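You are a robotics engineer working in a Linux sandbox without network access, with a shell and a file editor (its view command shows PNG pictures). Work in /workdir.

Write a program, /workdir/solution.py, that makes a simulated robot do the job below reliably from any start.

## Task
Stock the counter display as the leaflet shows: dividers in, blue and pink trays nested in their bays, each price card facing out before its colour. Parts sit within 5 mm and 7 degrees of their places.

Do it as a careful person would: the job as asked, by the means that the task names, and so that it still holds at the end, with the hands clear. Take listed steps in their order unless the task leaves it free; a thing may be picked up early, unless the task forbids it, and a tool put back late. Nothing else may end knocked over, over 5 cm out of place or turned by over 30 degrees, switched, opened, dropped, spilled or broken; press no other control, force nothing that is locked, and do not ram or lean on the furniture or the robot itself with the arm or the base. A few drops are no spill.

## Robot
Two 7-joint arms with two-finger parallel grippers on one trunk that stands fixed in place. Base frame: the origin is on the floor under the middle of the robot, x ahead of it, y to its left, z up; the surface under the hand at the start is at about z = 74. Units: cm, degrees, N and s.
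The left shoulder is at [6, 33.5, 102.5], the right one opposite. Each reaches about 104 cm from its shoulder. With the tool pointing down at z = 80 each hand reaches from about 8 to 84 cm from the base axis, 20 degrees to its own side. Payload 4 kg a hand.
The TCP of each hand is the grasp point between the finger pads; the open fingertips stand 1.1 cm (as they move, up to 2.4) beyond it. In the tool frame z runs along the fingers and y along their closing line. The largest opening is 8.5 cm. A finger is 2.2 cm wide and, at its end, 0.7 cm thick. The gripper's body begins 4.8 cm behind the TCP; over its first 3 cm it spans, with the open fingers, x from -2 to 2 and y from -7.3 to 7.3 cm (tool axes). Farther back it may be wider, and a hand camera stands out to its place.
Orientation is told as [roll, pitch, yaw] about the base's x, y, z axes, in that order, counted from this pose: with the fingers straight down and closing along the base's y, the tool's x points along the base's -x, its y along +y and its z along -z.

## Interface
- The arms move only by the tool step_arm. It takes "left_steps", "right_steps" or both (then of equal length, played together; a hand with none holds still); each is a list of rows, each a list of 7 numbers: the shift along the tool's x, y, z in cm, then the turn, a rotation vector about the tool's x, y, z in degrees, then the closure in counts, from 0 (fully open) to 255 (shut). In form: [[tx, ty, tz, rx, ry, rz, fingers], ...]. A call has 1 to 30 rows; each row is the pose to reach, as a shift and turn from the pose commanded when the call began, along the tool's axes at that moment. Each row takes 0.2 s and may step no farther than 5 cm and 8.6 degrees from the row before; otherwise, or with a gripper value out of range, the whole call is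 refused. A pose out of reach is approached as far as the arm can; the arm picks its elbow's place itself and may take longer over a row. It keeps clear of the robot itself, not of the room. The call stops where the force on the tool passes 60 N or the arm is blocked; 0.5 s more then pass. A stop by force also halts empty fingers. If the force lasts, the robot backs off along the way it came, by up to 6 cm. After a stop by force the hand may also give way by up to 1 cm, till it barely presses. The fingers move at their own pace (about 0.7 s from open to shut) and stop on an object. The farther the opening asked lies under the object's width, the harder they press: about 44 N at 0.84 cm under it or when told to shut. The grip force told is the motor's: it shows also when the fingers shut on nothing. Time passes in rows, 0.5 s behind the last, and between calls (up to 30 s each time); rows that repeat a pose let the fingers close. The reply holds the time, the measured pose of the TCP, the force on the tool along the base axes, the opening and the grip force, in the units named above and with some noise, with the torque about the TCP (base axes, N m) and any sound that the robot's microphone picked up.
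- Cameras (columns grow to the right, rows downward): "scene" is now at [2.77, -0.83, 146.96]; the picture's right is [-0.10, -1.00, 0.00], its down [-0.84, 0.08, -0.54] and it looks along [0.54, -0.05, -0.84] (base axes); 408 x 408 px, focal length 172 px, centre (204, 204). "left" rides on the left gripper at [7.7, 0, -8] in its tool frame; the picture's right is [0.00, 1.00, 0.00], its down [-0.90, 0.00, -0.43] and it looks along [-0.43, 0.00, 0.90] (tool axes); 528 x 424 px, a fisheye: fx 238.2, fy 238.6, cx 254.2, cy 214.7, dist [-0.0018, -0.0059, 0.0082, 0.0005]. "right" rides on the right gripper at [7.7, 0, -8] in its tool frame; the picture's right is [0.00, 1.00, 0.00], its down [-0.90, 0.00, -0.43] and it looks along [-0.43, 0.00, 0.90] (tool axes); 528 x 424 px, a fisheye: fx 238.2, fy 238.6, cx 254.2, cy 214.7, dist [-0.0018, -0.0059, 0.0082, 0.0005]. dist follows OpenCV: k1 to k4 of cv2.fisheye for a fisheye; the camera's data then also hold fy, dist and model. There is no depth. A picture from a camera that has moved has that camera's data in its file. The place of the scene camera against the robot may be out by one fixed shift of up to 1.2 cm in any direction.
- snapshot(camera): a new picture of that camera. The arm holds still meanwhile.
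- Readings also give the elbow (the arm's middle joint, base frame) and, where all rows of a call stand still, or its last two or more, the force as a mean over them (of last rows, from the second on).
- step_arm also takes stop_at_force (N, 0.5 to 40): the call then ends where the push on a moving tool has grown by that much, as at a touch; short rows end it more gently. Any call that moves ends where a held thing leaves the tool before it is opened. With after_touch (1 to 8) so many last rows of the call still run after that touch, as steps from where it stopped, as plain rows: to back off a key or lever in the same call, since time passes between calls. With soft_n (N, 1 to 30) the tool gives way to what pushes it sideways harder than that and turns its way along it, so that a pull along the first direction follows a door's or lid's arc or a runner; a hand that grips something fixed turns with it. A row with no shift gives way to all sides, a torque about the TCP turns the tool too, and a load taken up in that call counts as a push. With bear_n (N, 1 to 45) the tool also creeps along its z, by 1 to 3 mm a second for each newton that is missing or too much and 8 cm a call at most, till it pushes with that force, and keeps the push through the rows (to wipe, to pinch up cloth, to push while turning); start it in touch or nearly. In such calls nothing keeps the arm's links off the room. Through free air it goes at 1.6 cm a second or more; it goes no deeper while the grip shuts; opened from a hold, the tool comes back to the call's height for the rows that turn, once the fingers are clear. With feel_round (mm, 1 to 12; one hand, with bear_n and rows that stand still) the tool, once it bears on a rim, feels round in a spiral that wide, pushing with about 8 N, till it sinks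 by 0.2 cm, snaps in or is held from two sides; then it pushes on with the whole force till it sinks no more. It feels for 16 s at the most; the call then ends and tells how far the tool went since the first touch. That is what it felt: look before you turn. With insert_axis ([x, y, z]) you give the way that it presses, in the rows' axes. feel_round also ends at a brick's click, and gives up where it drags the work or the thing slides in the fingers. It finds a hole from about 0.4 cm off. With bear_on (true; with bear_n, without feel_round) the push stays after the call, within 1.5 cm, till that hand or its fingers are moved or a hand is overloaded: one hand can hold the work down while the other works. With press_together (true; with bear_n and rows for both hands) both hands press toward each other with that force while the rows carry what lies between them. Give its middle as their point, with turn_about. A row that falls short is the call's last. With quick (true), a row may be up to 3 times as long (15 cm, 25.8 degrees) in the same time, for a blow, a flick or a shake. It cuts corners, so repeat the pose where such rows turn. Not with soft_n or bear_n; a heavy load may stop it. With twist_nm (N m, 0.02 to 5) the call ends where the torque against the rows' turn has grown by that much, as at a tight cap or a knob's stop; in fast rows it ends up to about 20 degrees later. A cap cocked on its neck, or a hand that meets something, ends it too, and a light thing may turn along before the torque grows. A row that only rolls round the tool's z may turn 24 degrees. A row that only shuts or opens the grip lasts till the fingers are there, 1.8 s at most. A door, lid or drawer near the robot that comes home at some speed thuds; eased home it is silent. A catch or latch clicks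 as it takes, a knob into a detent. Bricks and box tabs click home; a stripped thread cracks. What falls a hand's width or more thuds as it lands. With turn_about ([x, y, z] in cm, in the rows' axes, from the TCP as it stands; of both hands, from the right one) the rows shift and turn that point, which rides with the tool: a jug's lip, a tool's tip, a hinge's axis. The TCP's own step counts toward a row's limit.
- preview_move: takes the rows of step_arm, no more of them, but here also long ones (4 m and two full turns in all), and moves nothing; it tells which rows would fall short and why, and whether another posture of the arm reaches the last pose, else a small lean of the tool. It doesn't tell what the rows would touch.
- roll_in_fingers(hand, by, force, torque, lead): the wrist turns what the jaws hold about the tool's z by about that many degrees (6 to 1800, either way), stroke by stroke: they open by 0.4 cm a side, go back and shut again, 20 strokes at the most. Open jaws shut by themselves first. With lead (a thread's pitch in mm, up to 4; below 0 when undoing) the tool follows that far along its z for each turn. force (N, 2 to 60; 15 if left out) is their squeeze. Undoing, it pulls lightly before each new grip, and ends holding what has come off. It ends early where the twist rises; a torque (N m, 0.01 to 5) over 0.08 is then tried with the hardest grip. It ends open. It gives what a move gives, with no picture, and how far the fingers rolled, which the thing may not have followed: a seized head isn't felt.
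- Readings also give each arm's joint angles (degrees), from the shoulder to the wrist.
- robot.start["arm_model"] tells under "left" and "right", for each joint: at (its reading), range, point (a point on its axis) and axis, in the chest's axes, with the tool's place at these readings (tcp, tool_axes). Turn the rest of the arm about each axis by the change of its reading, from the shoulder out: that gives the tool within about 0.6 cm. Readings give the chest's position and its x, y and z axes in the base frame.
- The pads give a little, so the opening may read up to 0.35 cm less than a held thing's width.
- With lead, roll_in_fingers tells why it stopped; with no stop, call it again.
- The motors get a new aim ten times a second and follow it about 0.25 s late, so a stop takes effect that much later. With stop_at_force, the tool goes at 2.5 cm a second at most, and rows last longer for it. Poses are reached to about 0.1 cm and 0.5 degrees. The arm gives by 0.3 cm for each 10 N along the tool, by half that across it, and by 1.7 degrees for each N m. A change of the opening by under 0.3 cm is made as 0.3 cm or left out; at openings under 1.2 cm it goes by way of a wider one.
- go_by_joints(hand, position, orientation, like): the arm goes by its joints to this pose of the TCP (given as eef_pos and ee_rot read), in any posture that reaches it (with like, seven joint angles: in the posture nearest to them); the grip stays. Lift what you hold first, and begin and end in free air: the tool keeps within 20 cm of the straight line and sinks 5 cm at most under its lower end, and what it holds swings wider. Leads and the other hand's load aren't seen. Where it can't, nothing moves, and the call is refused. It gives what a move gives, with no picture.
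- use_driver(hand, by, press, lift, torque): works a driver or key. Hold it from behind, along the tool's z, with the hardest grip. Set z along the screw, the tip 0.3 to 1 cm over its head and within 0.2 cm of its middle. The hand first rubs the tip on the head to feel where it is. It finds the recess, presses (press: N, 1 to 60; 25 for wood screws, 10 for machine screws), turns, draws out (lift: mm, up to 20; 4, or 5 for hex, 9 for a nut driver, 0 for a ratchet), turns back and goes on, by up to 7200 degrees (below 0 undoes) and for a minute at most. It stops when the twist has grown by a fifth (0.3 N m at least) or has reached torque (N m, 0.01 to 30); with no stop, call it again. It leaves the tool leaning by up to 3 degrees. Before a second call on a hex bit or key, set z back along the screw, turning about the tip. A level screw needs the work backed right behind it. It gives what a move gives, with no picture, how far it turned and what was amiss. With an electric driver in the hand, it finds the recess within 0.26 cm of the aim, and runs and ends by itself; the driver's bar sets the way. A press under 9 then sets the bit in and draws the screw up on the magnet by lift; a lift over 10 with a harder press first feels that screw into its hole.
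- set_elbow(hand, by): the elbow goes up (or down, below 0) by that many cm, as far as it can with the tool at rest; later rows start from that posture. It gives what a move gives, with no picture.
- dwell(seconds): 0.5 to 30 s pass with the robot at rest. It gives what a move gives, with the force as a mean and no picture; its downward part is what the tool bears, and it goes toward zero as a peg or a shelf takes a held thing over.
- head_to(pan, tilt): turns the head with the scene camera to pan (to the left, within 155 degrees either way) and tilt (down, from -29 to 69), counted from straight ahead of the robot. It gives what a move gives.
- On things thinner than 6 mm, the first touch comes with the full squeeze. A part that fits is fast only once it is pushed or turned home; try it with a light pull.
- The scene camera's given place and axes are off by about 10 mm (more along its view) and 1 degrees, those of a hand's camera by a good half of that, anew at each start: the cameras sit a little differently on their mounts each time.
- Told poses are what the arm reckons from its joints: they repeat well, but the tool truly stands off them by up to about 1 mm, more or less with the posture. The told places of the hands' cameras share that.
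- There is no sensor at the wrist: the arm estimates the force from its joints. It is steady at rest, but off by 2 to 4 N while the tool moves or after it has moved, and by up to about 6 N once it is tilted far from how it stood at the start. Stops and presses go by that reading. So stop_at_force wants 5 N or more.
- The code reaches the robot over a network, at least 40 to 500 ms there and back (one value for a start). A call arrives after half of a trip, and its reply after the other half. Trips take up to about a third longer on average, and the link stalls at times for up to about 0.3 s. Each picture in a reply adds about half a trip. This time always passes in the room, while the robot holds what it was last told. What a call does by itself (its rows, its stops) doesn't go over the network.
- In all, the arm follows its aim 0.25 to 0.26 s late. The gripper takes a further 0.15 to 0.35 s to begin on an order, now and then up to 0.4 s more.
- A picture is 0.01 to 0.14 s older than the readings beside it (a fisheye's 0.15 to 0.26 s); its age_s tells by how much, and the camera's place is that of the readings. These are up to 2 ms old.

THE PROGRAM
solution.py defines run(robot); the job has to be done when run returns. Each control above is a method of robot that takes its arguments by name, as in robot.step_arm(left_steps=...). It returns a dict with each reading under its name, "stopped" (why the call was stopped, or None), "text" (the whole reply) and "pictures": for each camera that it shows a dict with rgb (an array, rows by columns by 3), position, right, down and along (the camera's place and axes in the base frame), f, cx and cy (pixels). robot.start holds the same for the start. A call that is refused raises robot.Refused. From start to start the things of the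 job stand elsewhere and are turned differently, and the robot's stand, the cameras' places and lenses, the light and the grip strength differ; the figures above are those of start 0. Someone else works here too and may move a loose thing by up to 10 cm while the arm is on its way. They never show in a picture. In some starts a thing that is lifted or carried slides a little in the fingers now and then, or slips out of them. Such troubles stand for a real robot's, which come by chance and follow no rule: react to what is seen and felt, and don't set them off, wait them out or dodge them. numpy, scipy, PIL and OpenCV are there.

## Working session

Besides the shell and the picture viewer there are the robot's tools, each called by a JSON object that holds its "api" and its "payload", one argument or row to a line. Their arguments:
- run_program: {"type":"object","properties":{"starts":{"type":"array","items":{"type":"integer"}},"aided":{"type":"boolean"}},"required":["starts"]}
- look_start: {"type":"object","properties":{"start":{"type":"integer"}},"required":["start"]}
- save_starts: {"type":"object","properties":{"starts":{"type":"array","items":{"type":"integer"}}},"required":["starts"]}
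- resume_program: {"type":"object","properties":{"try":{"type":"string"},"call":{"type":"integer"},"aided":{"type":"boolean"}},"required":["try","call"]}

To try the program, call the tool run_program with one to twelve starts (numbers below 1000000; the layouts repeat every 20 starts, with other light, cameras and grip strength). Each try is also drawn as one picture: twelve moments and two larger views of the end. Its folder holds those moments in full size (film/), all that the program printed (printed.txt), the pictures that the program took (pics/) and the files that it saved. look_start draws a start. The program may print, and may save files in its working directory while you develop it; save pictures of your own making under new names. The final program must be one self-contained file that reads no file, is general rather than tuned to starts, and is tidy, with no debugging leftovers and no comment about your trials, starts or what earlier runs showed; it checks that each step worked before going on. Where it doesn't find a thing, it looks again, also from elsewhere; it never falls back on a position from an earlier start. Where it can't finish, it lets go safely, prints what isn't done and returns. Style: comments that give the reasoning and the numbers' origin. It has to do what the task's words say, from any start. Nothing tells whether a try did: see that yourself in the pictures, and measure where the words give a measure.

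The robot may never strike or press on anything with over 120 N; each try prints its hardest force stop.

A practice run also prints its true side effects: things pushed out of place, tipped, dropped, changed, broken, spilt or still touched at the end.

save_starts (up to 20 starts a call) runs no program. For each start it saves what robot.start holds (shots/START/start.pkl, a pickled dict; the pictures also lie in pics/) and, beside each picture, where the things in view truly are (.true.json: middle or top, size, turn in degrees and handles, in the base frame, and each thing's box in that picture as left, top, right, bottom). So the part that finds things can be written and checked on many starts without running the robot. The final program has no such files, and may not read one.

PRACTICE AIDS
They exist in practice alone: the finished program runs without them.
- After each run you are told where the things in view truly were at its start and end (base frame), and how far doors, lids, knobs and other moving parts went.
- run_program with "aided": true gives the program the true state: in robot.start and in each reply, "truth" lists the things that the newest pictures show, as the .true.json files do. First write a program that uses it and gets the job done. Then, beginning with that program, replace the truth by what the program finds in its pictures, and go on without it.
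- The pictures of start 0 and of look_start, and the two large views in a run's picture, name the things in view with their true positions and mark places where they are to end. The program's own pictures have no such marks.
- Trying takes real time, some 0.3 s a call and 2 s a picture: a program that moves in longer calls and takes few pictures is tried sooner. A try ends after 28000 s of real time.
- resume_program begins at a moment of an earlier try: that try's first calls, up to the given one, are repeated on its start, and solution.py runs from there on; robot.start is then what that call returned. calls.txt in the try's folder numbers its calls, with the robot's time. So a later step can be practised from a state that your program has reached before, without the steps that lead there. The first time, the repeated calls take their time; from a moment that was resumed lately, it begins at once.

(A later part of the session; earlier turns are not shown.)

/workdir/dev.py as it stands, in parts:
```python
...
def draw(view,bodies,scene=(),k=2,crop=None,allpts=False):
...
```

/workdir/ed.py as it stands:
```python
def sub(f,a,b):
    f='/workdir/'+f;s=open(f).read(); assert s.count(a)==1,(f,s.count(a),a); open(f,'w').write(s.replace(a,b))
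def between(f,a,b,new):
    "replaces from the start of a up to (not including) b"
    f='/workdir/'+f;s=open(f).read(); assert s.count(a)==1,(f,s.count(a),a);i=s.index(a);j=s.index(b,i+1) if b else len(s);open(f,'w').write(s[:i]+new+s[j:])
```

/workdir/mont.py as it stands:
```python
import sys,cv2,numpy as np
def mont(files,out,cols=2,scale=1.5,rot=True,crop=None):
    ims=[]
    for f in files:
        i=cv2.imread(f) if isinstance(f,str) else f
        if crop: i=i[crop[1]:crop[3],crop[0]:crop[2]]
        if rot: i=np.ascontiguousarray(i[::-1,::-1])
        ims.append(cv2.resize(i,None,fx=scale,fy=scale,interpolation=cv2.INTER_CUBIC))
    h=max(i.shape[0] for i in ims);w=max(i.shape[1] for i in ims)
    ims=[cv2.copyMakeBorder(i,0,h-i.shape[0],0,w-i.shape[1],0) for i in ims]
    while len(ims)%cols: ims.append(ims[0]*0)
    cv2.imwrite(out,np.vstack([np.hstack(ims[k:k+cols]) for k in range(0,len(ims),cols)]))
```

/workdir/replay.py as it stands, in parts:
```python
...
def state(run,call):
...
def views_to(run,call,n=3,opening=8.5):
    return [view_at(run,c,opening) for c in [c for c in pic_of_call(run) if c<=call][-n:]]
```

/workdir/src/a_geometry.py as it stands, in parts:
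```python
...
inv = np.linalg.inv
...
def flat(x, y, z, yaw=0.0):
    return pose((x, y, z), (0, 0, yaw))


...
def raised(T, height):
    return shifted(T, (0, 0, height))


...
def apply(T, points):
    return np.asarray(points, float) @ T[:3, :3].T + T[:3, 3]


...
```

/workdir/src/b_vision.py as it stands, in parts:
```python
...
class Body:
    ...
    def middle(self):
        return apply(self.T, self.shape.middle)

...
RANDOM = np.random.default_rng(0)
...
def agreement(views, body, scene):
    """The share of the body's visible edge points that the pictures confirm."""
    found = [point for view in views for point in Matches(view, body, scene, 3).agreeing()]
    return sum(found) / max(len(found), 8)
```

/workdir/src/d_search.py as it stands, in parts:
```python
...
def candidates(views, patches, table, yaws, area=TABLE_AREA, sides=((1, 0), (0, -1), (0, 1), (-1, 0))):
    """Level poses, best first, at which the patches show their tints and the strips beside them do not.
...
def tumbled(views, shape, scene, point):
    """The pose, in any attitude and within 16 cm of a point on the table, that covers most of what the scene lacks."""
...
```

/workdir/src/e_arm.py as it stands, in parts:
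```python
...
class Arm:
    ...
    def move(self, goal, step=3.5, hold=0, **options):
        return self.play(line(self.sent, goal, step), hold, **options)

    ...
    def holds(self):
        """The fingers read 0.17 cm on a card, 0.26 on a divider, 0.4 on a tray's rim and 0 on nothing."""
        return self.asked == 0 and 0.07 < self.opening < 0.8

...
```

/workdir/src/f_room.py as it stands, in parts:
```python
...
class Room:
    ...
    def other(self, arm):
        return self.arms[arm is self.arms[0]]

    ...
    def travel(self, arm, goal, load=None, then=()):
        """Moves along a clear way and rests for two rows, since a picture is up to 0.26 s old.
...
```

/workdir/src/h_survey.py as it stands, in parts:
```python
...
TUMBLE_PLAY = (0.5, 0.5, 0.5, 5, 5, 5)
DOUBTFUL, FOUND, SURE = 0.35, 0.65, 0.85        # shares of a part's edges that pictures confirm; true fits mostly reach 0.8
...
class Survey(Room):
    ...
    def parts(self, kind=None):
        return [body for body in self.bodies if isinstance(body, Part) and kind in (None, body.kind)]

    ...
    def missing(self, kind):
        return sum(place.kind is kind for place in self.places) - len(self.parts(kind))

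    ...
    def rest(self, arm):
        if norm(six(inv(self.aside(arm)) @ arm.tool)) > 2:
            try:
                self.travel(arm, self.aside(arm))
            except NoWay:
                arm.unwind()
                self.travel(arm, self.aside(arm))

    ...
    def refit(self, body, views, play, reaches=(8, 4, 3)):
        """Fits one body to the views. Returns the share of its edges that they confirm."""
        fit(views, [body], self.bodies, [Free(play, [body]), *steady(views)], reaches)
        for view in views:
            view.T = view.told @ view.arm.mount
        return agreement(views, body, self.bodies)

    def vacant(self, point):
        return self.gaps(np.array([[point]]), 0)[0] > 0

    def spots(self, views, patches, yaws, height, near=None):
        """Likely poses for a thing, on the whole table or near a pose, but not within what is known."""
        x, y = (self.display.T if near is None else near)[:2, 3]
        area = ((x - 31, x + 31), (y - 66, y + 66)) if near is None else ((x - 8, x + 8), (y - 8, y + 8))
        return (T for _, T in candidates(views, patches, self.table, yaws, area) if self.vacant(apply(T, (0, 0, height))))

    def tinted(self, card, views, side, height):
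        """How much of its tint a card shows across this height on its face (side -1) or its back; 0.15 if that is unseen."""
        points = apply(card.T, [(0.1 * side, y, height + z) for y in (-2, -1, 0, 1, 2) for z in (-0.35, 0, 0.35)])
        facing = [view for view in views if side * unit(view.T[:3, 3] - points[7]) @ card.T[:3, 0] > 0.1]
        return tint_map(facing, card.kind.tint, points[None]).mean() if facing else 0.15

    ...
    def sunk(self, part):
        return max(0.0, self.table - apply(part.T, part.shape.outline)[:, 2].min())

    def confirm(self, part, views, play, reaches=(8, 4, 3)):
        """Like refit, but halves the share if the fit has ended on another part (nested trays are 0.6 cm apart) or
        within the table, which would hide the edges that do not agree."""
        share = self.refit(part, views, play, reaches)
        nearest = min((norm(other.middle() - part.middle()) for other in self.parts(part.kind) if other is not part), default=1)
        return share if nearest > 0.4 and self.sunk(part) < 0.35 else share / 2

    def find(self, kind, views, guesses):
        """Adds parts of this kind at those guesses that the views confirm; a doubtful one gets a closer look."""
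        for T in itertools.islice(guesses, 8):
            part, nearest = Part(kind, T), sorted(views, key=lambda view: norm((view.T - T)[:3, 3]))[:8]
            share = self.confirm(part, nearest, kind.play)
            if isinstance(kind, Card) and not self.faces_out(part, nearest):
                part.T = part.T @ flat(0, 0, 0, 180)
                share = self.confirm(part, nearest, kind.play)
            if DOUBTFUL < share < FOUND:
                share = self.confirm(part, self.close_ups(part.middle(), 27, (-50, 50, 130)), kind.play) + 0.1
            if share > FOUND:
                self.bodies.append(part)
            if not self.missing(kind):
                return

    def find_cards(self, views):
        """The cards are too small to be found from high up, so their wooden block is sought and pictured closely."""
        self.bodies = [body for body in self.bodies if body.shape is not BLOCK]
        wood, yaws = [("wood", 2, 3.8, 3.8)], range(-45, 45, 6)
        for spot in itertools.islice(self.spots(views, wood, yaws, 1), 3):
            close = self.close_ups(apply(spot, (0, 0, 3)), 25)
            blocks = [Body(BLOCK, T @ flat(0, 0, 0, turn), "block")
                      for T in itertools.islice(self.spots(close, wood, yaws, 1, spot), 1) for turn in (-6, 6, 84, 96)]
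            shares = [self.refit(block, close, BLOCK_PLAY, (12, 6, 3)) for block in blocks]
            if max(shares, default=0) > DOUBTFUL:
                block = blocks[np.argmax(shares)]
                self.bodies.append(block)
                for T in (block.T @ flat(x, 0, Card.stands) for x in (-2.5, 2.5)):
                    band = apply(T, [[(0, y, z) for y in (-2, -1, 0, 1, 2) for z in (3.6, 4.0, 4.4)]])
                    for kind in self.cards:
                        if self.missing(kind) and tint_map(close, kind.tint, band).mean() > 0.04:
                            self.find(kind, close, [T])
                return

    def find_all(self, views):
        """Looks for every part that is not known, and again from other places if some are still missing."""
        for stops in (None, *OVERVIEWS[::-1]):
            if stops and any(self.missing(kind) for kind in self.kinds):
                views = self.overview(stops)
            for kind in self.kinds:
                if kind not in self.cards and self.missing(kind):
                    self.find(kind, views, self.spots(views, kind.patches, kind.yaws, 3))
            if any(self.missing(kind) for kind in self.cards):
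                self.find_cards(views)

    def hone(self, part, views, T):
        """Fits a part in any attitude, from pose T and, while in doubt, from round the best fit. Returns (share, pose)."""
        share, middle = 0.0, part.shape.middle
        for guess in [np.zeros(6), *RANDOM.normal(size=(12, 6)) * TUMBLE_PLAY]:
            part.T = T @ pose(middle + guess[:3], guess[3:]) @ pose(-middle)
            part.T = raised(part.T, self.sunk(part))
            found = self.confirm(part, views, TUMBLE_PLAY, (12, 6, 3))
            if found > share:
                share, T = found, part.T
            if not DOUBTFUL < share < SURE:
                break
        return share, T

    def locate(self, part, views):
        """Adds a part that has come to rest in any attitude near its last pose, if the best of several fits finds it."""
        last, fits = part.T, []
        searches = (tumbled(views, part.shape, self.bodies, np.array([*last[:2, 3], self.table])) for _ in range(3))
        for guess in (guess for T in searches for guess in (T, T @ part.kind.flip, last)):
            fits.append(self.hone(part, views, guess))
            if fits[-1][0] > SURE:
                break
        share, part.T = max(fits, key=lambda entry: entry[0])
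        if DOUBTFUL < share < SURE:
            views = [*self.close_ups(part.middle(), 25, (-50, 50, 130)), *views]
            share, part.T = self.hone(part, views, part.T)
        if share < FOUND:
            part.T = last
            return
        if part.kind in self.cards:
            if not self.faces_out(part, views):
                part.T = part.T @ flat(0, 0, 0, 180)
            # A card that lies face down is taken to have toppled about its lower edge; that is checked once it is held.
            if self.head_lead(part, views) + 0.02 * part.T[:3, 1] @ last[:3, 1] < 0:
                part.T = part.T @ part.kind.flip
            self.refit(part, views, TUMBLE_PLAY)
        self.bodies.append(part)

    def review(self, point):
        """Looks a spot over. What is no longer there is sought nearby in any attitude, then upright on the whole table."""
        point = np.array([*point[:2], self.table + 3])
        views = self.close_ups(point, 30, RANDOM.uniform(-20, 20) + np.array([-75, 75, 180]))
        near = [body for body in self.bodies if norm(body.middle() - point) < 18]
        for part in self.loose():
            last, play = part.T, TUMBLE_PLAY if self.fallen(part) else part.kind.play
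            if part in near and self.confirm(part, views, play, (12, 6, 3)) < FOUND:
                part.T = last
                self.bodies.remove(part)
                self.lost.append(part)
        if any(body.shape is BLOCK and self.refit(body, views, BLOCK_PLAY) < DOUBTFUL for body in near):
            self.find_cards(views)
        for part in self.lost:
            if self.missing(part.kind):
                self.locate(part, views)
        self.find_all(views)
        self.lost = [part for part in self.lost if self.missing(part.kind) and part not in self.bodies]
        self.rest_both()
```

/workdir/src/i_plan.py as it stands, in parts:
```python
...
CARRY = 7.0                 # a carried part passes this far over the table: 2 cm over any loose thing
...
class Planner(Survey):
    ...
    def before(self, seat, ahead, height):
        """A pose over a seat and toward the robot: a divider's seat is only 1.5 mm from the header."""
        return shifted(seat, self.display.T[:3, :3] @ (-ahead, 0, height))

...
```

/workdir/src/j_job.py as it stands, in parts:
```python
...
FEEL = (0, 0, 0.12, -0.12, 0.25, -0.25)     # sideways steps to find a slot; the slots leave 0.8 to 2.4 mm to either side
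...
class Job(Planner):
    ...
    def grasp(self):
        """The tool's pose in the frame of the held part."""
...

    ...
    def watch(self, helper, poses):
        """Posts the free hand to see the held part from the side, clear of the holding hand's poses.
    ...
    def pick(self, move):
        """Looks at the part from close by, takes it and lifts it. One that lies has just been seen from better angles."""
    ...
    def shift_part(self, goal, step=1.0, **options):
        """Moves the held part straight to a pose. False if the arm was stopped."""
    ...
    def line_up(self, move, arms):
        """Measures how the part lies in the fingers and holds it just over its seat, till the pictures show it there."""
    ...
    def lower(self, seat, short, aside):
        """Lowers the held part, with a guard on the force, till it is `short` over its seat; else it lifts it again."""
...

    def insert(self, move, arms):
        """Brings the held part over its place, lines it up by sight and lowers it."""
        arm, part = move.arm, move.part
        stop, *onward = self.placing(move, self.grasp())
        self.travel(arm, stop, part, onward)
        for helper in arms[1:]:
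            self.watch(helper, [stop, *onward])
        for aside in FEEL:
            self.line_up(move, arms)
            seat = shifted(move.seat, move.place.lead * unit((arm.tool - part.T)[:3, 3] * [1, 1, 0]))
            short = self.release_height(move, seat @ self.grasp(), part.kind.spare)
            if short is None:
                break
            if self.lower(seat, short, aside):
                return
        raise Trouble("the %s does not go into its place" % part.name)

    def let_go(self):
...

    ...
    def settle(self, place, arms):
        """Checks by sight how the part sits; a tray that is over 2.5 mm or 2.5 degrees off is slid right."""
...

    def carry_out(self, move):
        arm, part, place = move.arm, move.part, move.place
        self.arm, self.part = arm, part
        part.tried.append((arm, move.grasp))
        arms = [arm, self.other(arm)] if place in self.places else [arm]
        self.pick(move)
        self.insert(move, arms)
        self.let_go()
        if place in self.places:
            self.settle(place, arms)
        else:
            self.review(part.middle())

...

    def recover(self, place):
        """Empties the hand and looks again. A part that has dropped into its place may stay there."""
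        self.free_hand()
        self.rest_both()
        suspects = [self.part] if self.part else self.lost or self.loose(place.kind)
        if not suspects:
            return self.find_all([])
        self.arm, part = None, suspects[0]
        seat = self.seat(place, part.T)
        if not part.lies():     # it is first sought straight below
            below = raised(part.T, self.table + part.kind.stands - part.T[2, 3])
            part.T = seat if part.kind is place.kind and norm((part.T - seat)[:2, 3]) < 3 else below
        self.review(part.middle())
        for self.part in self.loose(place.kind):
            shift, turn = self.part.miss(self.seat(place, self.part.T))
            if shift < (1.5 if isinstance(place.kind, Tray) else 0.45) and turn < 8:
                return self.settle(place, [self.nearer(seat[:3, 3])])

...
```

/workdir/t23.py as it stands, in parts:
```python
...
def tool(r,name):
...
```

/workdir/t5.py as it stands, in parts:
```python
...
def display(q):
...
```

View /workdir/v/a.png

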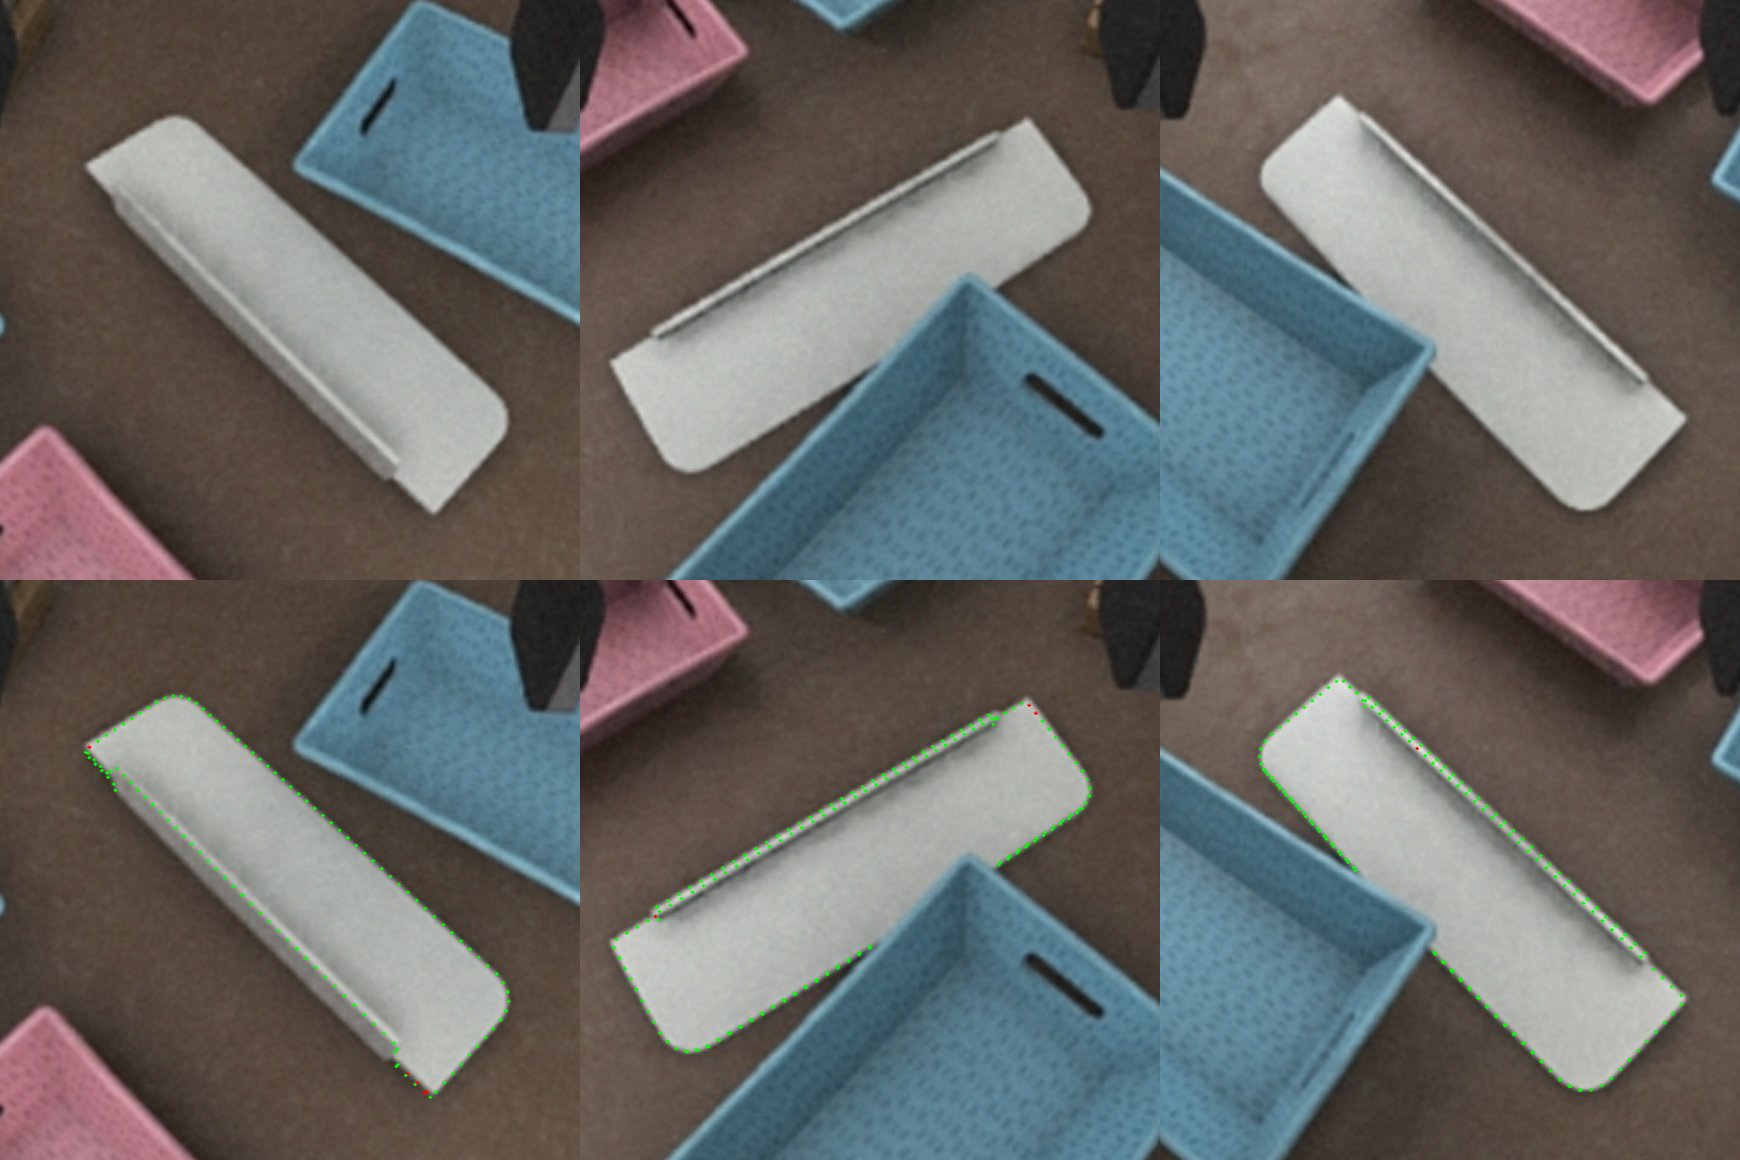

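```bash
cd /workdir; python3 - <<'E'
from ed import *
sub('src/h_survey.py',"""        searches = (tumbled(views, part.shape, self.bodies, np.array([*last[:2, 3], self.table])) for _ in range(3))
        for guess in (guess for T in searches for guess in (T, T @ part.kind.flip, last)):
            fits.append(self.hone(part, views, guess))
            if fits[-1][0] > SURE:
                break
""","""        for by_colour in (True, False, True, True):
            guess = tumbled(views, part.shape, self.bodies, np.array([*last[:2, 3], self.table])) if by_colour else last
            fits.append(self.hone(part, views, guess))
            fits.append(self.hone(part, views, fits[-1][1] @ part.kind.flip))
            if max(share for share, _ in fits) > SURE:
                break
""")
sub('src/h_survey.py',"""        for guess in [np.zeros(6), *RANDOM.normal(size=(12, 6)) * TUMBLE_PLAY]:""","""        for tries, guess in enumerate([np.zeros(6), *RANDOM.normal(size=(12, 6)) * TUMBLE_PLAY]):""")
sub('src/h_survey.py',"""            if not DOUBTFUL < share < SURE:
                break
        return""","""            if share > SURE or (share < DOUBTFUL and tries > 1):
                break
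        return""")
between('src/h_survey.py','    def vacant(self, point):','    def tinted(','''    def spots(self, views, patches, yaws, near=None):
        """Likely poses for a thing, on the whole table or near a pose, and over 1.5 cm from what is known."""
        x, y = (self.display.T if near is None else near)[:2, 3]
        area = ((x - 31, x + 31), (y - 66, y + 66)) if near is None else ((x - 8, x + 8), (y - 8, y + 8))
        found = candidates(views, patches, self.table, yaws, area)
        return (T for _, T in found if self.gaps(apply(T, [[(0, 0, 1)]]), 1.5, [self.top])[0] > 0)

''')
sub('src/h_survey.py',"self.spots(views, wood, yaws, 1), 3)","self.spots(views, wood, yaws), 3)")
sub('src/h_survey.py',"self.spots(close, wood, yaws, 1, spot)","self.spots(close, wood, yaws, spot)")
sub('src/h_survey.py',"kind.patches, kind.yaws, 3)","kind.patches, kind.yaws)")
between('src/h_survey.py','''        """Like refit, but halves''','    def find(self, kind','''        """Like refit, but halves the share if the fit has ended on another part (nested trays are 0.6 cm apart) or
        within the table, which would hide the edges that do not agree."""
        share = self.refit(part, views, play, reaches)
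        gaps = [abs(other.middle() - part.middle()) for other in self.parts(part.kind) if other is not part]
        return share / 2 if any((gap < (1.5, 1.5, 0.35)).all() for gap in gaps) or self.sunk(part) > 0.4 else share

''')
E
cat > t55.py <<'E'
from replay import *
import sys
cases=[('027_start205',303,317),('027_start205',89,104),('027_start205',128,144),('027_start217',90,106),('027_start217',254,268),('027_start217',254,301)]
for run,sc,call in [cases[int(i)] for i in sys.argv[1:]]:
  for k in range(3):
    job=state(run,sc);part=job.part;job.bodies.remove(part);part.T=raised(part.T,job.table-part.T[2,3]);V=views_to(run,call);job.close_ups=lambda *a:[];t=time.time()
    if call==301: part.T=flat(30,-7,74,90)
    job.locate(part,V);print(run,call,part in job.bodies,part.middle(),part.T[2,:3],part.T[:3,2],round(agreement(V,part,job.bodies),2),round(time.time()-t),flush=True)
  mont([draw(v,[p for p in job.parts() if p.name=='divider'],job.bodies,k=2,crop=(part.middle(),220)) for v in V],f'v/c{call}.png',cols=3,scale=1)
E
(python3 t55.py 0 1 2 >a.txt 2>&1 & python3 t55.py 3 4 5 >b.txt 2>&1; wait); cat a.txt b.txt; python3 -c "
from mont import *
mont(['v/c104.png','v/c144.png','v/c106.png'],'v/a.png',cols=1,scale=1,rot=False)"
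```

```text
027_start205 317 True [ 48.474 -35.007  74.439] [-0.002  0.999 -0.05 ] [-0.137 -0.989 -0.05 ] 0.69 11
027_start205 317 True [ 48.488 -34.992  74.574] [-0.002  0.996 -0.089] [-0.136 -0.987 -0.089] 0.87 10
027_start205 317 True [ 48.477 -35.012  74.486] [-0.002  0.998 -0.064] [-0.137 -0.989 -0.064] 0.83 9
027_start205 104 True [41.159 -9.281 77.39 ] [ 0.222  0.922 -0.318] [-0.386 -0.866 -0.318] 0.79 8
027_start205 104 True [41.159 -9.298 77.351] [ 0.225  0.922 -0.315] [-0.385 -0.868 -0.315] 0.91 5
027_start205 104 True [41.162 -9.304 77.35 ] [ 0.227  0.923 -0.309] [-0.385 -0.87  -0.309] 0.8 29
027_start205 144 False [50.363 -9.777 76.487] [0.002 0.002 1.   ] [-0.002 -0.002  1.   ] 0.11 31
027_start205 144 True [ 52.202 -13.84   77.716] [-0.054  0.987  0.148] [ 0.323 -0.935  0.148] 0.89 5
027_start205 144 True [ 52.212 -13.82   77.769] [-0.053  0.991  0.126] [ 0.323 -0.938  0.126] 0.88 24
027_start217 106 True [ 32.587 -10.438  74.857] [-0.02   0.991 -0.132] [-0.949  0.286 -0.132] 0.87 25
027_start217 106 True [ 32.585 -10.44   74.885] [-0.022  0.991 -0.13 ] [-0.949  0.287 -0.13 ] 0.95 22
027_start217 106 True [ 32.525 -10.429  74.867] [-0.021  0.996 -0.09 ] [-0.954  0.288 -0.09 ] 0.92 16
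027_start217 268 True [ 32.734 -10.473  74.85 ] [ 0.018 -0.991 -0.129] [-0.956  0.265 -0.129] 0.88 5
027_start217 268 True [ 32.737 -10.474  74.849] [ 0.018 -0.992 -0.128] [-0.956  0.265 -0.128] 0.88 5
027_start217 268 True [ 32.733 -10.473  74.85 ] [ 0.018 -0.991 -0.129] [-0.956  0.265 -0.129] 0.88 5
027_start217 301 True [30.327 -6.859 74.626] [ 0.002  0.988 -0.157] [ 0.988 -0.006 -0.157] 0.93 30
027_start217 301 True [30.337 -6.856 74.623] [ 0.002  0.989 -0.145] [ 0.989 -0.006 -0.145] 0.9 13
027_start217 301 True [30.538 -6.922 75.411] [ 0.007  0.889 -0.458] [ 0.889 -0.002 -0.458] 0.85 31
```

View /workdir/v/a.png

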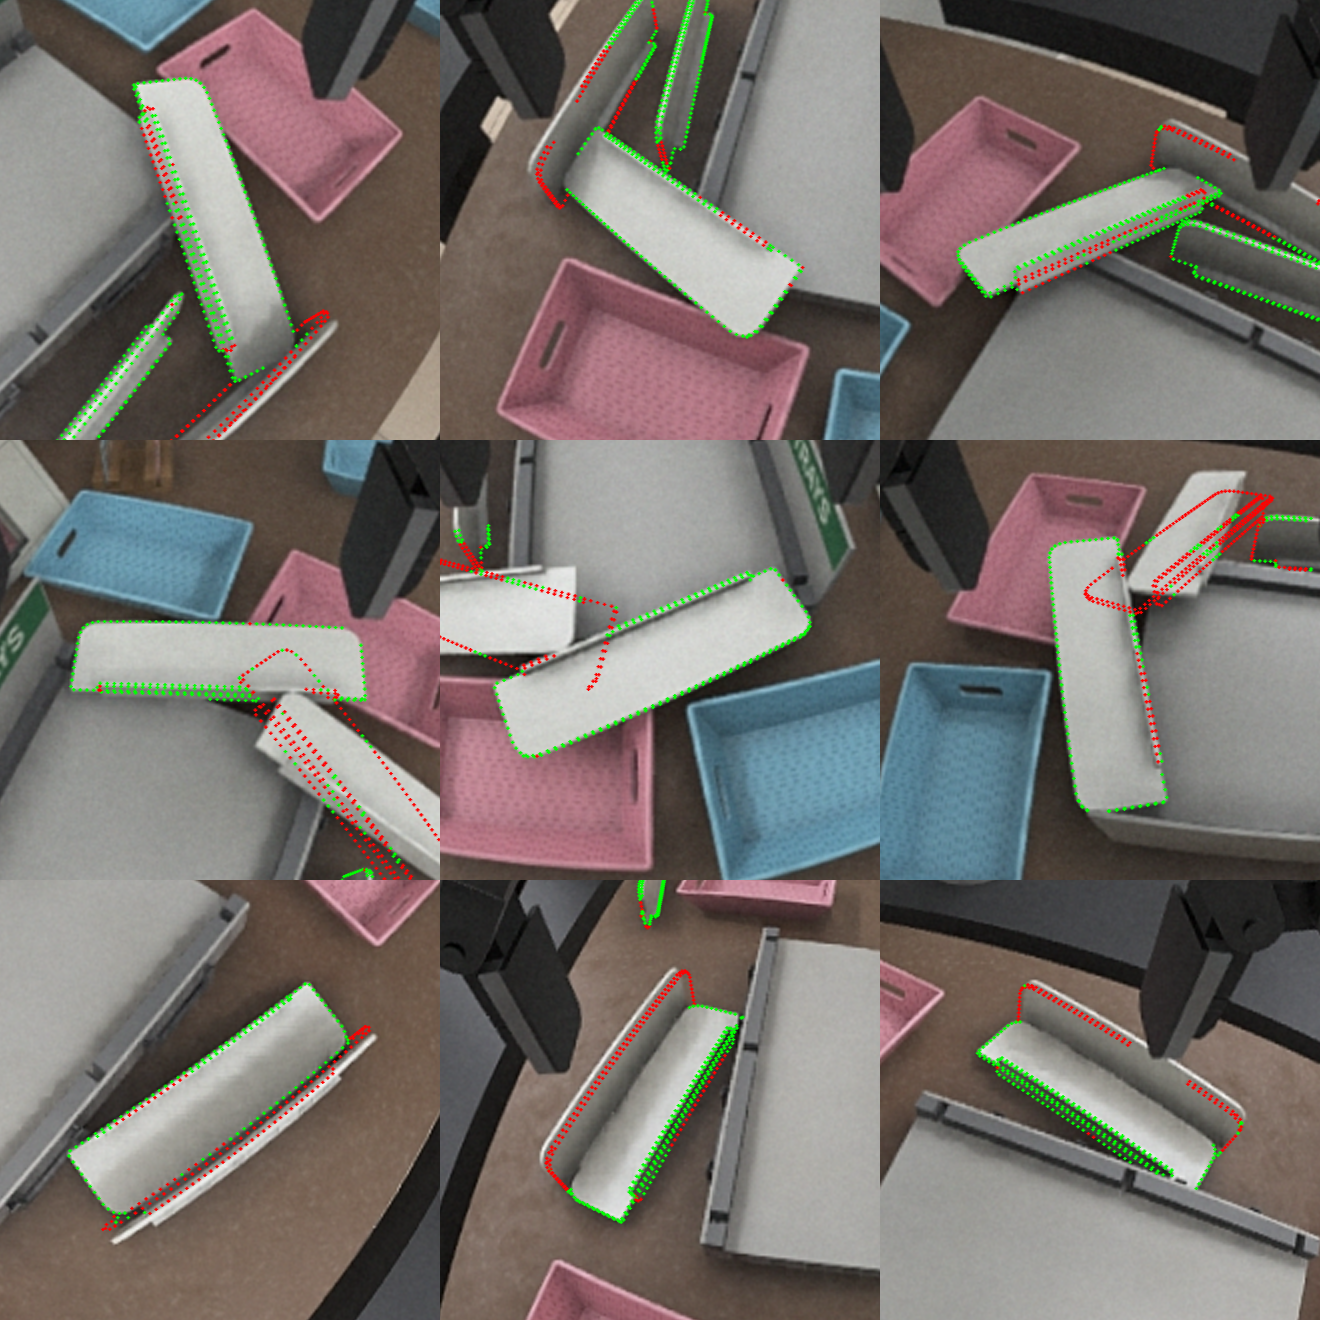

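```bash
cd /workdir; python3 - <<'E'
from ed import *
sub('src/h_survey.py',"        if DOUBTFUL < share < SURE:\n            views = [*self.close_ups","        if share > DOUBTFUL:\n            views = [*self.close_ups")
sub('src/h_survey.py',"""        for part in self.lost:
            if self.missing(part.kind):
""","""        for part in self.lost * min(len(self.lost), 2):     # one that lies against another fits better once that is known
            if self.missing(part.kind) and part not in self.bodies:
""")
between('src/j_job.py','    def carry_out(self, move):','    def recover(self','''    def set_down(self, T):
        """Carries the held part to a pose on the table or in the block, and lets go where it touches."""
        lifts = self.lifts(T, self.grasp())
        self.travel(self.arm, lifts[-1], self.part)
        self.shift_part(lifts[0] @ inv(self.grasp()), 2.0)
        if not any(self.lower(T, 0, aside) for aside in FEEL):
            self.shift_part(T, 0.25, stop_at_force=6)
        self.let_go()

    def carry_out(self, move):
        arm, part, place = move.arm, move.part, move.place
        self.arm, self.part = arm, part
        part.tried.append((arm, move.grasp))
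        self.pick(move)
        if place in self.places:
            self.insert(move)
            self.let_go()
            self.settle(place, [arm, self.other(arm)])
        else:
            self.set_down(move.seat)
            self.review(part.middle())

    def free_hand(self):
        """Sets a held part down where it was taken from, and draws the fingers clear."""
        arm, part = self.arm, self.part
        if arm and arm.holds():
            self.shift_part(raised(part.T, max(0.0, self.table + CARRY - part.T[2, 3])))
            if self.gaps(apply(part.T, [part.shape.outline]), 0, [part])[0] < 2:
                self.shift_part(self.before(part.T, 2.5, 2))
            self.rest(self.other(arm))
            self.set_down(self.home)
        elif arm and arm.tool[2, 3] < self.table + 10:
            self.let_go()

''')
sub('src/j_job.py','''    def insert(self, move, arms):
        """Brings the held part over its place, lines it up by sight and lowers it."""
        arm, part = move.arm, move.part
''','''    def insert(self, move):
        """Brings the held part over its place, lines it up by sight and lowers it."""
        arm, helper, part = move.arm, self.other(move.arm), move.part
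''')
sub('src/j_job.py','''        for helper in arms[1:]:
            self.watch(helper, [stop, *onward])
        for aside in FEEL:
            self.line_up(move, arms)
''','''        self.watch(helper, [stop, *onward])
        for aside in FEEL:
            self.line_up(move, [arm, helper])
''')
E
python3 mkexp.py - 0 '[("divider",2,0.5),("blue tray",2,0.6),("pink tray",2,0.85),("blue tray",2,0.95)]' 12; python3 mock.py 5
```

```text
5 r0 l0 l0 r0 l7 l9 l21 l7 l3 r0 r0 r0 | rows 2391 calls 218 elbows 11 cpu 10
```

{"api": "run_program", "payload": {
  "starts": [205,217]
}}

```text
start 205: the program ran to its end; ended at 2228 s after 1054 calls; force stops 0; side effects: none; picture: runs/028_start205/film.png
truly, at the start (base frame, cm): shelf divider middle [29.2, -0.1, 76.5], turned 91.0 degrees; shelf divider middle [33.3, 0.5, 76.5], turned -94.0 degrees; shelf divider middle [38.6, 5.1, 76.5], turned -83.0 degrees; snack tray middle [65.1, 27.0, 75.9], turned -89.0 degrees; snack tray middle [43.4, -43.8, 75.9], turned 97.0 degrees; snack tray middle [37.2, 51.1, 75.9], turned -21.0 degrees; snack tray middle [61.3, -21.0, 75.9], turned -89.0 degrees; snack tray middle [40.5, 27.7, 75.9], turned 86.0 degrees; snack tray middle [43.4, -19.3, 75.9], turned 84.0 degrees; snack tray middle [72.0, 42.5, 75.9], turned 172.0 degrees; price card middle [71.0, -33.3, 77.1], turned -66.0 degrees; price card middle [66.5, -35.4, 77.1], turned -66.0 degrees; counter display middle [52.7, 3.0, 79.0], turned -90.0 degrees; leaflet middle [81.7, -5.9, 87.3], turned -92.0 degrees; ticket block middle [68.8, -34.3, 75.0], turned -66.0 degrees
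truly, at the end (base frame, cm): shelf divider middle [53.1, 15.8, 78.7], turned 180.0 degrees; shelf divider middle [53.1, -9.8, 78.7], turned 180.0 degrees; shelf divider middle [53.1, 3.0, 78.7], turned 0.0 degrees; snack tray middle [53.0, 9.4, 79.2], turned -91.0 degrees; snack tray middle [53.0, 9.4, 78.1], turned 89.0 degrees; snack tray middle [53.0, 9.4, 78.7], turned -91.0 degrees; snack tray middle [53.0, 9.4, 79.8], turned -91.0 degrees; snack tray middle [53.0, -3.4, 78.1], turned -90.0 degrees; snack tray middle [53.0, -3.4, 78.7], turned 90.0 degrees; snack tray middle [53.0, -3.4, 79.2], turned 90.0 degrees; price card middle [43.0, 9.4, 76.9], turned -90.0 degrees; price card middle [43.0, -3.4, 76.9], turned -90.0 degrees
the divider slipped out of the fingers; looking again
the divider does not stay still in the fingers; looking again
the divider does not stay still in the fingers; looking again
the fingers met something over the divider; looking again
the fingers missed the divider; looking again
the blue tray slipped out of the fingers; looking again
the pink tray slipped out of the fingers; looking again
the blue tray slipped out of the fingers; looking again
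the fingers missed the pink tray; looking again
The display is stocked.

start 217: the program ran to its end; ended at 510 s after 233 calls; force stops 0; side effects: none; picture: runs/028_start217/film.png
truly, at the start (base frame, cm): shelf divider middle [23.5, -1.6, 76.5], turned -90.0 degrees; shelf divider middle [30.4, -9.5, 76.5], turned -107.0 degrees; shelf divider middle [23.8, 20.3, 76.5], turned 101.0 degrees; snack tray middle [59.5, 20.6, 75.9], turned -78.0 degrees; snack tray middle [39.6, -53.8, 75.9], turned 164.0 degrees; snack tray middle [38.8, 35.7, 75.9], turned 159.0 degrees; snack tray middle [54.8, -31.2, 75.9], turned -87.0 degrees; snack tray middle [36.7, 17.4, 75.9], turned -93.0 degrees; snack tray middle [36.0, -30.8, 75.9], turned -103.0 degrees; snack tray middle [63.8, 39.0, 75.9], turned -15.0 degrees; price card middle [56.3, -46.3, 77.1], turned -128.0 degrees; price card middle [52.3, -43.2, 77.1], turned -128.0 degrees; counter display middle [47.7, -7.0, 79.0], turned -90.0 degrees; leaflet middle [77.4, -19.0, 87.3], turned -93.0 degrees
truly, at the end (base frame, cm): shelf divider middle [32.1, -11.0, 76.5], turned -109.0 degrees; shelf divider middle [30.2, -9.4, 76.5], turned -109.0 degrees; shelf divider middle [48.1, -19.8, 78.7], turned 0.0 degrees; snack tray middle [59.5, 20.6, 75.9], turned -78.0 degrees; snack tray middle [39.6, -53.8, 75.9], turned 164.0 degrees; snack tray middle [38.8, 35.7, 75.9], turned 159.0 degrees; snack tray middle [54.8, -31.2, 75.9], turned -87.0 degrees; snack tray middle [36.7, 17.4, 75.9], turned -93.0 degrees; snack tray middle [36.0, -30.8, 75.9], turned -103.0 degrees; snack tray middle [63.8, 39.0, 75.9], turned -15.0 degrees; price card middle [56.3, -46.3, 77.1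], turned -128.0 degrees; price card middle [52.3, -43.2, 77.1], turned -128.0 degrees; ticket block middle [54.3, -44.8, 75.0], turned -128.0 degrees
the divider slipped out of the fingers; looking again
no divider can be taken; looking again
no divider can be taken; looking again
no divider can be taken; looking again
no divider can be taken; looking again
no divider can be taken; looking again
no divider can be taken; looking again
no divider can be taken; looking again
Stopping: no divider could be put in
Not done: divider, divider, blue tray, pink tray, blue tray, pink tray, blue tray, pink tray, blue tray, blue card, pink card
```

```bash
cd /workdir; grep -v -E "preview|not workable|as much as|refit|faces_out|calibrate|shift True|free_hand|recover|short|filled" runs/028_start205/log.txt | cut -c1-170 | awk '$1<900'
```

```text
  0     0  overview ((30, 16, 90), (55, 42, 35), (62, 30, 160), (32, 45, 180))
 79   150  choose (divider[29.13 -0.04 74.   -0.04 -0.04 91.09], right, 0, place[  0.  -12.8   2.2], 5.28)
 89   172    !! INJECTED drop [] time: 172.5 | left_eef_pos: [30.02, 48.08, 108.08] | left_ee_rot: [-0.1, -0.1, 120.0] | left_contact_force: [-0.7, 1.4, 1.1] | left_mean 
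 89   172  carry_out RAISED Trouble('the divider slipped out of the fingers')
 93   192    review [45.75 -7.6  76.49]
116   256      NOT located divider [45.75 -7.6  76.49] up [0. 0. 1.] 
130   294      overview ((45, 10, 200), (68, 18, 120), (45, 55, 90), (28, 32, 40))
168   364      overview ((30, 16, 90), (55, 42, 35), (62, 30, 160), (32, 45, 180))
209   440  choose (divider[33.05  0.58 74.    0.04  0.05 84.5 ], right, 25, place[  0.  -12.8   2.2], 4.38)
224   470    held: [ 0.02  0.02 -0.08 -0.   -0.19  0.01] D [ 0.01 -0.04  0.01 -0.04] share 0.90/0.83 fits 1  
227   473    held: [ 0.04  0.01  0.05  0.   -2.73  0.01] D [ 0.02 -0.01  0.03 -0.02] share 0.74/0.79 fits 1  
230   476    held: [ 0.15  0.02 -0.12  0.   -5.5   0.01] D [-0.05 -0.01 -0.01  0.  ] share 0.77/0.80 fits 1  
233   478    held: [ 0.27 -0.01  0.04  0.01 -6.39 -0.01] D [-0.01  0.01 -0.03 -0.01] share 0.82/0.81 fits 1  
236   481    held: [ 0.25 -0.01 -0.09  0.01 -6.45 -0.01] D [-0.01 -0.01  0.01  0.04] share 0.86/0.82 fits 1  
236   481  carry_out RAISED Trouble('the divider does not stay still in the fingers')
246   506      shift False off [-0.04  0.07  0.63  0.01  0.25  0.13] z 0.47 open 0.29 j [ 20.  38. -27. 126.  26.   4.  19.]
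249   512      shift False off [ 0.05 -0.01  0.71  0.01  0.15 -0.37] z 0.55 open 0.29 j [ 20.  38. -27. 126.  26.   4.  19.]
252   517      shift False off [ 0.02  0.    0.72 -0.36 -0.35  0.09] z 0.56 open 0.29 j [ 20.  38. -27. 126.  26.   3.  19.]
255   523      shift False off [-0.02  0.09  0.44  0.2   0.55  0.1 ] z 0.28 open 0.29 j [ 20.  38. -27. 126.  26.   4.  19.]
260   535    review [32.92  0.52 76.49]
284   592      located divider [40.9  -9.84 77.13] up [ 0.24  0.92 -0.3 ] 
298   603  choose (divider[32.5   0.72 73.99 -0.17  0.54 81.15], right, 0, place[  0.  -12.8   2.2], 4.59)
313   650    held: [-0.06  0.02 -0.11 -0.   -0.33  0.01] D [ 0.04  0.02 -0.01 -0.02] share 0.95/0.86 fits 1  
316   653    held: [ 0.11  0.02  0.07  0.   -2.63  0.01] D [ 0.01 -0.01  0.03 -0.03] share 0.79/0.82 fits 1  
319   656    held: [ 0.18 -0.01 -0.07  0.01 -6.4  -0.01] D [ 0.01  0.   -0.03  0.  ] share 0.68/0.82 fits 1  
322   659    held: [ 0.22  0.01 -0.05  0.01 -6.04  0.01] D [-0.04 -0.02 -0.01  0.01] share 0.81/0.84 fits 1  
325   662    held: [ 0.25 -0.02 -0.02  0.01 -5.64 -0.02] D [-0.01  0.01 -0.    0.03] share 0.79/0.83 fits 1  
325   662  carry_out RAISED Trouble('the divider does not stay still in the fingers')
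335   688      shift False off [-0.03  0.01  0.36 -0.42  0.66  0.03] z 0.17 open 0.31 j [  62.   50.    7.   87.    4.   64. -158.]
340   701    review [32.51  0.58 76.49]
355   730  choose (divider[ 41.33  -7.74  76.52  88.5  -28.17  -8.47], left, 53, place[-3.  48.   0.9], 8.47)
359   740  carry_out RAISED Trouble('the fingers met something over the divider')
363   750    review [ 40.35 -10.04  76.4 ]
385   824      located divider [ 39.97 -10.29  76.96] up [-0.23 -0.93 -0.29] 
399   831  choose (divider[32.46  0.65 73.99 -0.61  0.75 80.08], left, 0, place[  0.  -12.8   2.2], 4.61)
414   876    held: [ 0.2   0.01 -0.16 -0.   -1.05  0.  ] D [0.04 0.11 0.05 0.05] share 0.92/0.82 fits 1  
417   880    held: [ 0.12  0.    0.   -0.   -1.14  0.  ] D [ 0.01  0.01 -0.01 -0.03] share 0.82/0.81 fits 1  
419   885    shift False off [ 0.07 -0.06  0.33 -0.23 -0.98  0.25] z 2.41 open 0.29 j [ 36.  59. -15.  56.  13.  67. 131.]
423   889      seated: [ 0.02  0.2  -0.03  2.81 -0.18  0.41] D [-0.01  0.    0.01  0.02] share 0.75/0.87 fits 1  est [  0.03 -12.6    2.16]
429   902  choose (divider[  40.89   -8.08   77.68  -44.48 -133.55  103.97], left, 56, place[-3.  42.   0.9], 4.95)
434   911  carry_out RAISED Trouble('the fingers missed the divider')
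438   922    review [ 39.97 -10.29  76.96]
459   970      located divider [ 40.01 -12.17  76.13] up [ 0.   -0.57 -0.82] 
463   975  choose (divider[38.53  5.16 74.    0.14  0.05 96.84], left, 0, place[0.  0.  2.2], 4.43)
478  1005    held: [ 0.07 -0.02 -0.08  0.   -0.06 -0.01] D [-0.06 -0.06 -0.05  0.03] share 0.84/0.89 fits 1  
481  1008    held: [-0.06  0.02 -0.16 -0.    0.7   0.02] D [ 0.   -0.03  0.02 -0.01] share 0.89/0.76 fits 1  
483  1014    shift False off [-0.05  0.01  0.38 -0.16  0.42  0.2 ] z 2.46 open 0.29 j [ 45.  49.  23.  81. -21.  55. -17.]
487  1018      seated: [-0.07 -0.04 -0.03  0.01 -0.01  0.16] D [ 0.01  0.04 -0.02  0.01] share 0.88/0.87 fits 1  est [0.06 0.   2.19]
493  1030  choose (pink tray[ 43.07 -20.58  74.01  -0.05   0.12 169.76], left, 21, place[-20.   6.   0.], 4.71)
505  1061    shift False off [ 0.   -0.04  0.29 -0.02  0.26  0.19] z 0.15 open 0.39 j [ 73.  53.  23.  87.  -2.  66. -54.]
507  1065    review [32.85  9.03 75.99]
522  1091  choose (divider[  40.3   -10.76   78.18  -16.3  -167.65   52.84], right, 57, place[-12.  -24.    0.9], 4.64)
533  1116    shift False off [-0.06 -0.23  0.04 -0.06 -0.19  0.08] z 0.97 open 0.29 j [ 37.  36.  25. 122. -32.  28.  13.]
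535  1120    review [ 40.96 -23.5   74.96]
549  1146  choose stroke (divider[  40.99  -20.81   74.61   -0.21  130.63 -123.65], right, [ 40.99 -20.    77.81], [ 40.98 -18.5   77.81]) yaw -90 -> -90
556  1168  pushed [ 40.98 -18.8   87.31] [ 30.  26.   2. 110.  11.  49.  54.]
556  1168  review [ 40.99 -20.36  76.49]
570  1190  choose (divider[ 41.04 -20.52  74.     0.02  -0.41 179.86], left, 0, place[ 0.  12.8  2.2], 4.80)
585  1222    held: [-0.03 -0.02 -0.1   0.   -0.18 -0.01] D [-0.02 -0.01 -0.   -0.06] share 0.96/0.90 fits 1  
588  1225    held: [-0.06  0.01 -0.03  0.    0.52  0.01] D [-0.   -0.02  0.01 -0.02] share 0.73/0.82 fits 1  
590  1231    shift False off [-0.08  0.02  0.24  0.03  0.23 -0.23] z 2.31 open 0.29 j [ 31.  42.  18.  94. -17.  46.  -6.]
594  1235      seated: [-0.09 -0.46  0.   -4.65 -0.19 -0.01] D [-0.01 -0.07 -0.    0.1 ] share 0.76/0.85 fits 1  est [ 0.12 13.32  2.2 ]
598  1242  choose (blue tray[ 43.36 -43.7   74.01  -0.04   0.1    6.65], right, 14, place[0.  6.4 2.2], 4.92)
608  1263    !! INJECTED drop [] time: 1263.4 | left_eef_pos: [29.97, 47.94, 107.97] | left_ee_rot: [0.1, 0.1, 120.2] | left_contact_force: [-0.3, 1.2, 1.4] | left_mean f
608  1263  carry_out RAISED Trouble('the blue tray slipped out of the fingers')
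610  1268    review [ 49.82 -13.17  75.84]
633  1321      located blue tray [ 47.93 -17.69  77.59] up [-0.    0.62  0.79] 
637  1326  choose (blue tray[ 48.92 -17.12  76.14  34.64 -19.99 -57.85], right, 16, place[0.  6.4 2.2], 6.93)
653  1366    held: [-0.04  0.02 -0.32  2.77  1.99 -0.66] D [ 0.05  0.   -0.03 -0.18] share 0.93/0.76 fits 1  
656  1370    held: [-0.12  0.03  0.08 -0.16  0.34 -0.24] D [ 0.02 -0.04  0.01  0.06] share 0.89/0.82 fits 1  
662  1384      seated: [-0.07 -0.09 -0.   -0.69  0.15  0.45] D [ 0.03  0.01 -0.05  0.06] share 0.91/0.84 fits 1  est [0.05 6.48 2.24]
667  1393  choose (pink tray[ 40.4   27.78  74.01   0.18  -0.14 175.64], left, 7, place[ 0.  -6.4  2.2], 4.65)
677  1414    !! INJECTED drop [] time: 1413.9 | left_eef_pos: [42.96, -1.11, 89.21] | left_ee_rot: [-28.0, 0.0, 103.2] | left_contact_force: [-0.8, 1.1, 1.9] | left_mean 
677  1414  carry_out RAISED Trouble('the pink tray slipped out of the fingers')
679  1420    review [50.77  0.72 75.84]
703  1476      located pink tray [49.2   5.22 81.98] up [-0.28 -0.41  0.87] 
707  1482  choose (pink tray[ 49.17   4.3   80.37 -28.58   9.3   32.15], right, 0, place[ 0.  -6.4  2.2], 4.42)
721  1509    held: [-0.04  0.02  0.13  2.06 -0.84 -0.43] D [ 0.01  0.05 -0.01 -0.05] share 0.96/0.83 fits 1  
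724  1512    held: [-0.05  0.02 -0.02  0.17  0.3   0.23] D [-0.02 -0.03  0.04  0.02] share 0.96/0.81 fits 1  
726  1522    shift False off [-0.04 -0.01  0.21  0.1  -0.05 -0.12] z 2.24 open 0.39 j [ 72.  39.  29. 121.  56.   6. -17.]
730  1526      seated: [ 0.01  0.04  0.01 -0.15  0.04  0.27] D [0.02 0.02 0.   0.02] share 0.96/0.85 fits 1  est [-0.01 -6.38  2.2 ]
734  1534  choose (blue tray[37.14 51.14 73.99  0.06  0.09 68.77], left, 23, place[0.  6.4 2.8], 6.96)
744  1558    !! INJECTED drop [] time: 1558.1 | left_eef_pos: [41.88, 21.68, 87.86] | left_ee_rot: [-28.2, -8.6, 156.7] | left_contact_force: [-1.7, 0.3, 0.8] | left_mean
744  1558  carry_out RAISED Trouble('the blue tray slipped out of the fingers')
746  1562    review [45.65 28.76 75.84]
768  1614      located blue tray [43.61 27.72 75.9 ] up [0. 0. 1.] 
772  1619  choose (blue tray[43.61 27.72 74.05  0.14  0.04 79.48], left, 21, place[0.  6.4 2.8], 6.77)
788  1659    held: [-0.24  0.01  0.15 -2.28 -0.47  0.52] D [-0.1   0.   -0.07  0.02] share 0.92/0.67 fits 1  
791  1662    held: [ 0.02 -0.01 -0.05 -0.2  -0.12 -0.04] D [-0.01  0.04  0.03 -0.02] share 0.91/0.85 fits 1  
797  1675      seated: [ 0.41  0.26  0.04  0.66  0.22 -2.4 ] D [ 0.05  0.04  0.07 -0.02] share 0.99/0.88 fits 1  est [-0.46  6.1   2.78]
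797  1675      slide_tray [52.93  9.45 76.81]
807  1703        pushed [52.87  9.5  90.46] [  0.  45. -48.  82.  34.  68.  38.]
808  1703      seated: [ 0.26  0.26 -0.02  0.77 -0.1  -1.43] D [-0.05  0.12 -0.03 -0.02] share 0.99/0.78 fits 1  est [-0.22  6.02  2.81]
808  1703      slide_tray [52.88  9.57 76.79]
816  1722        pushed [52.85  9.58 90.43] [ 15.  38. -20.  82.  13.  62.  54.]
817  1722      seated: [ 0.07  0.17 -0.02  0.36 -0.19 -1.3 ] D [ 0.01 -0.04 -0.03  0.03] share 0.97/0.86 fits 1  est [-0.07  6.27  2.81]
819  1722  choose (pink tray[ 32.8    9.21  74.09   0.06   0.18 -89.84], left, 7, place[ 0.  -6.4  2.8], 6.50)
826  1742  carry_out RAISED Trouble('the fingers missed the pink tray')
832  1758    review [32.78  9.32 75.84]
855  1812      located pink tray [33.6  -0.78 75.87] up [-0. -0.  1.] 
859  1818  choose (pink tray[ 33.6   -0.77  74.02  -0.15   0.22 -89.43], right, 14, place[ 0.  -6.4  2.8], 6.41)
876  1860    held: [-0.03  0.04  0.12  2.24 -0.56 -0.41] D [ 0.08 -0.14 -0.04 -0.03] share 0.84/0.88 fits 1  
879  1863    held: [ 0.06 -0.01 -0.04  0.18 -0.17  0.09] D [0.   0.   0.   0.01] share 0.95/0.86 fits 1  
885  1875      seated: [-0.01  0.05  0.04  0.2  -0.04 -0.15] D [ 0.   -0.04  0.01  0.05] share 0.95/0.89 fits 1  est [ 0.01 -6.4   2.84]
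890  1886  choose (blue tray[65.02 27.07 74.    0.18 -0.05  1.29], right, 0, place[0.  6.4 3.4], 7.81)
```

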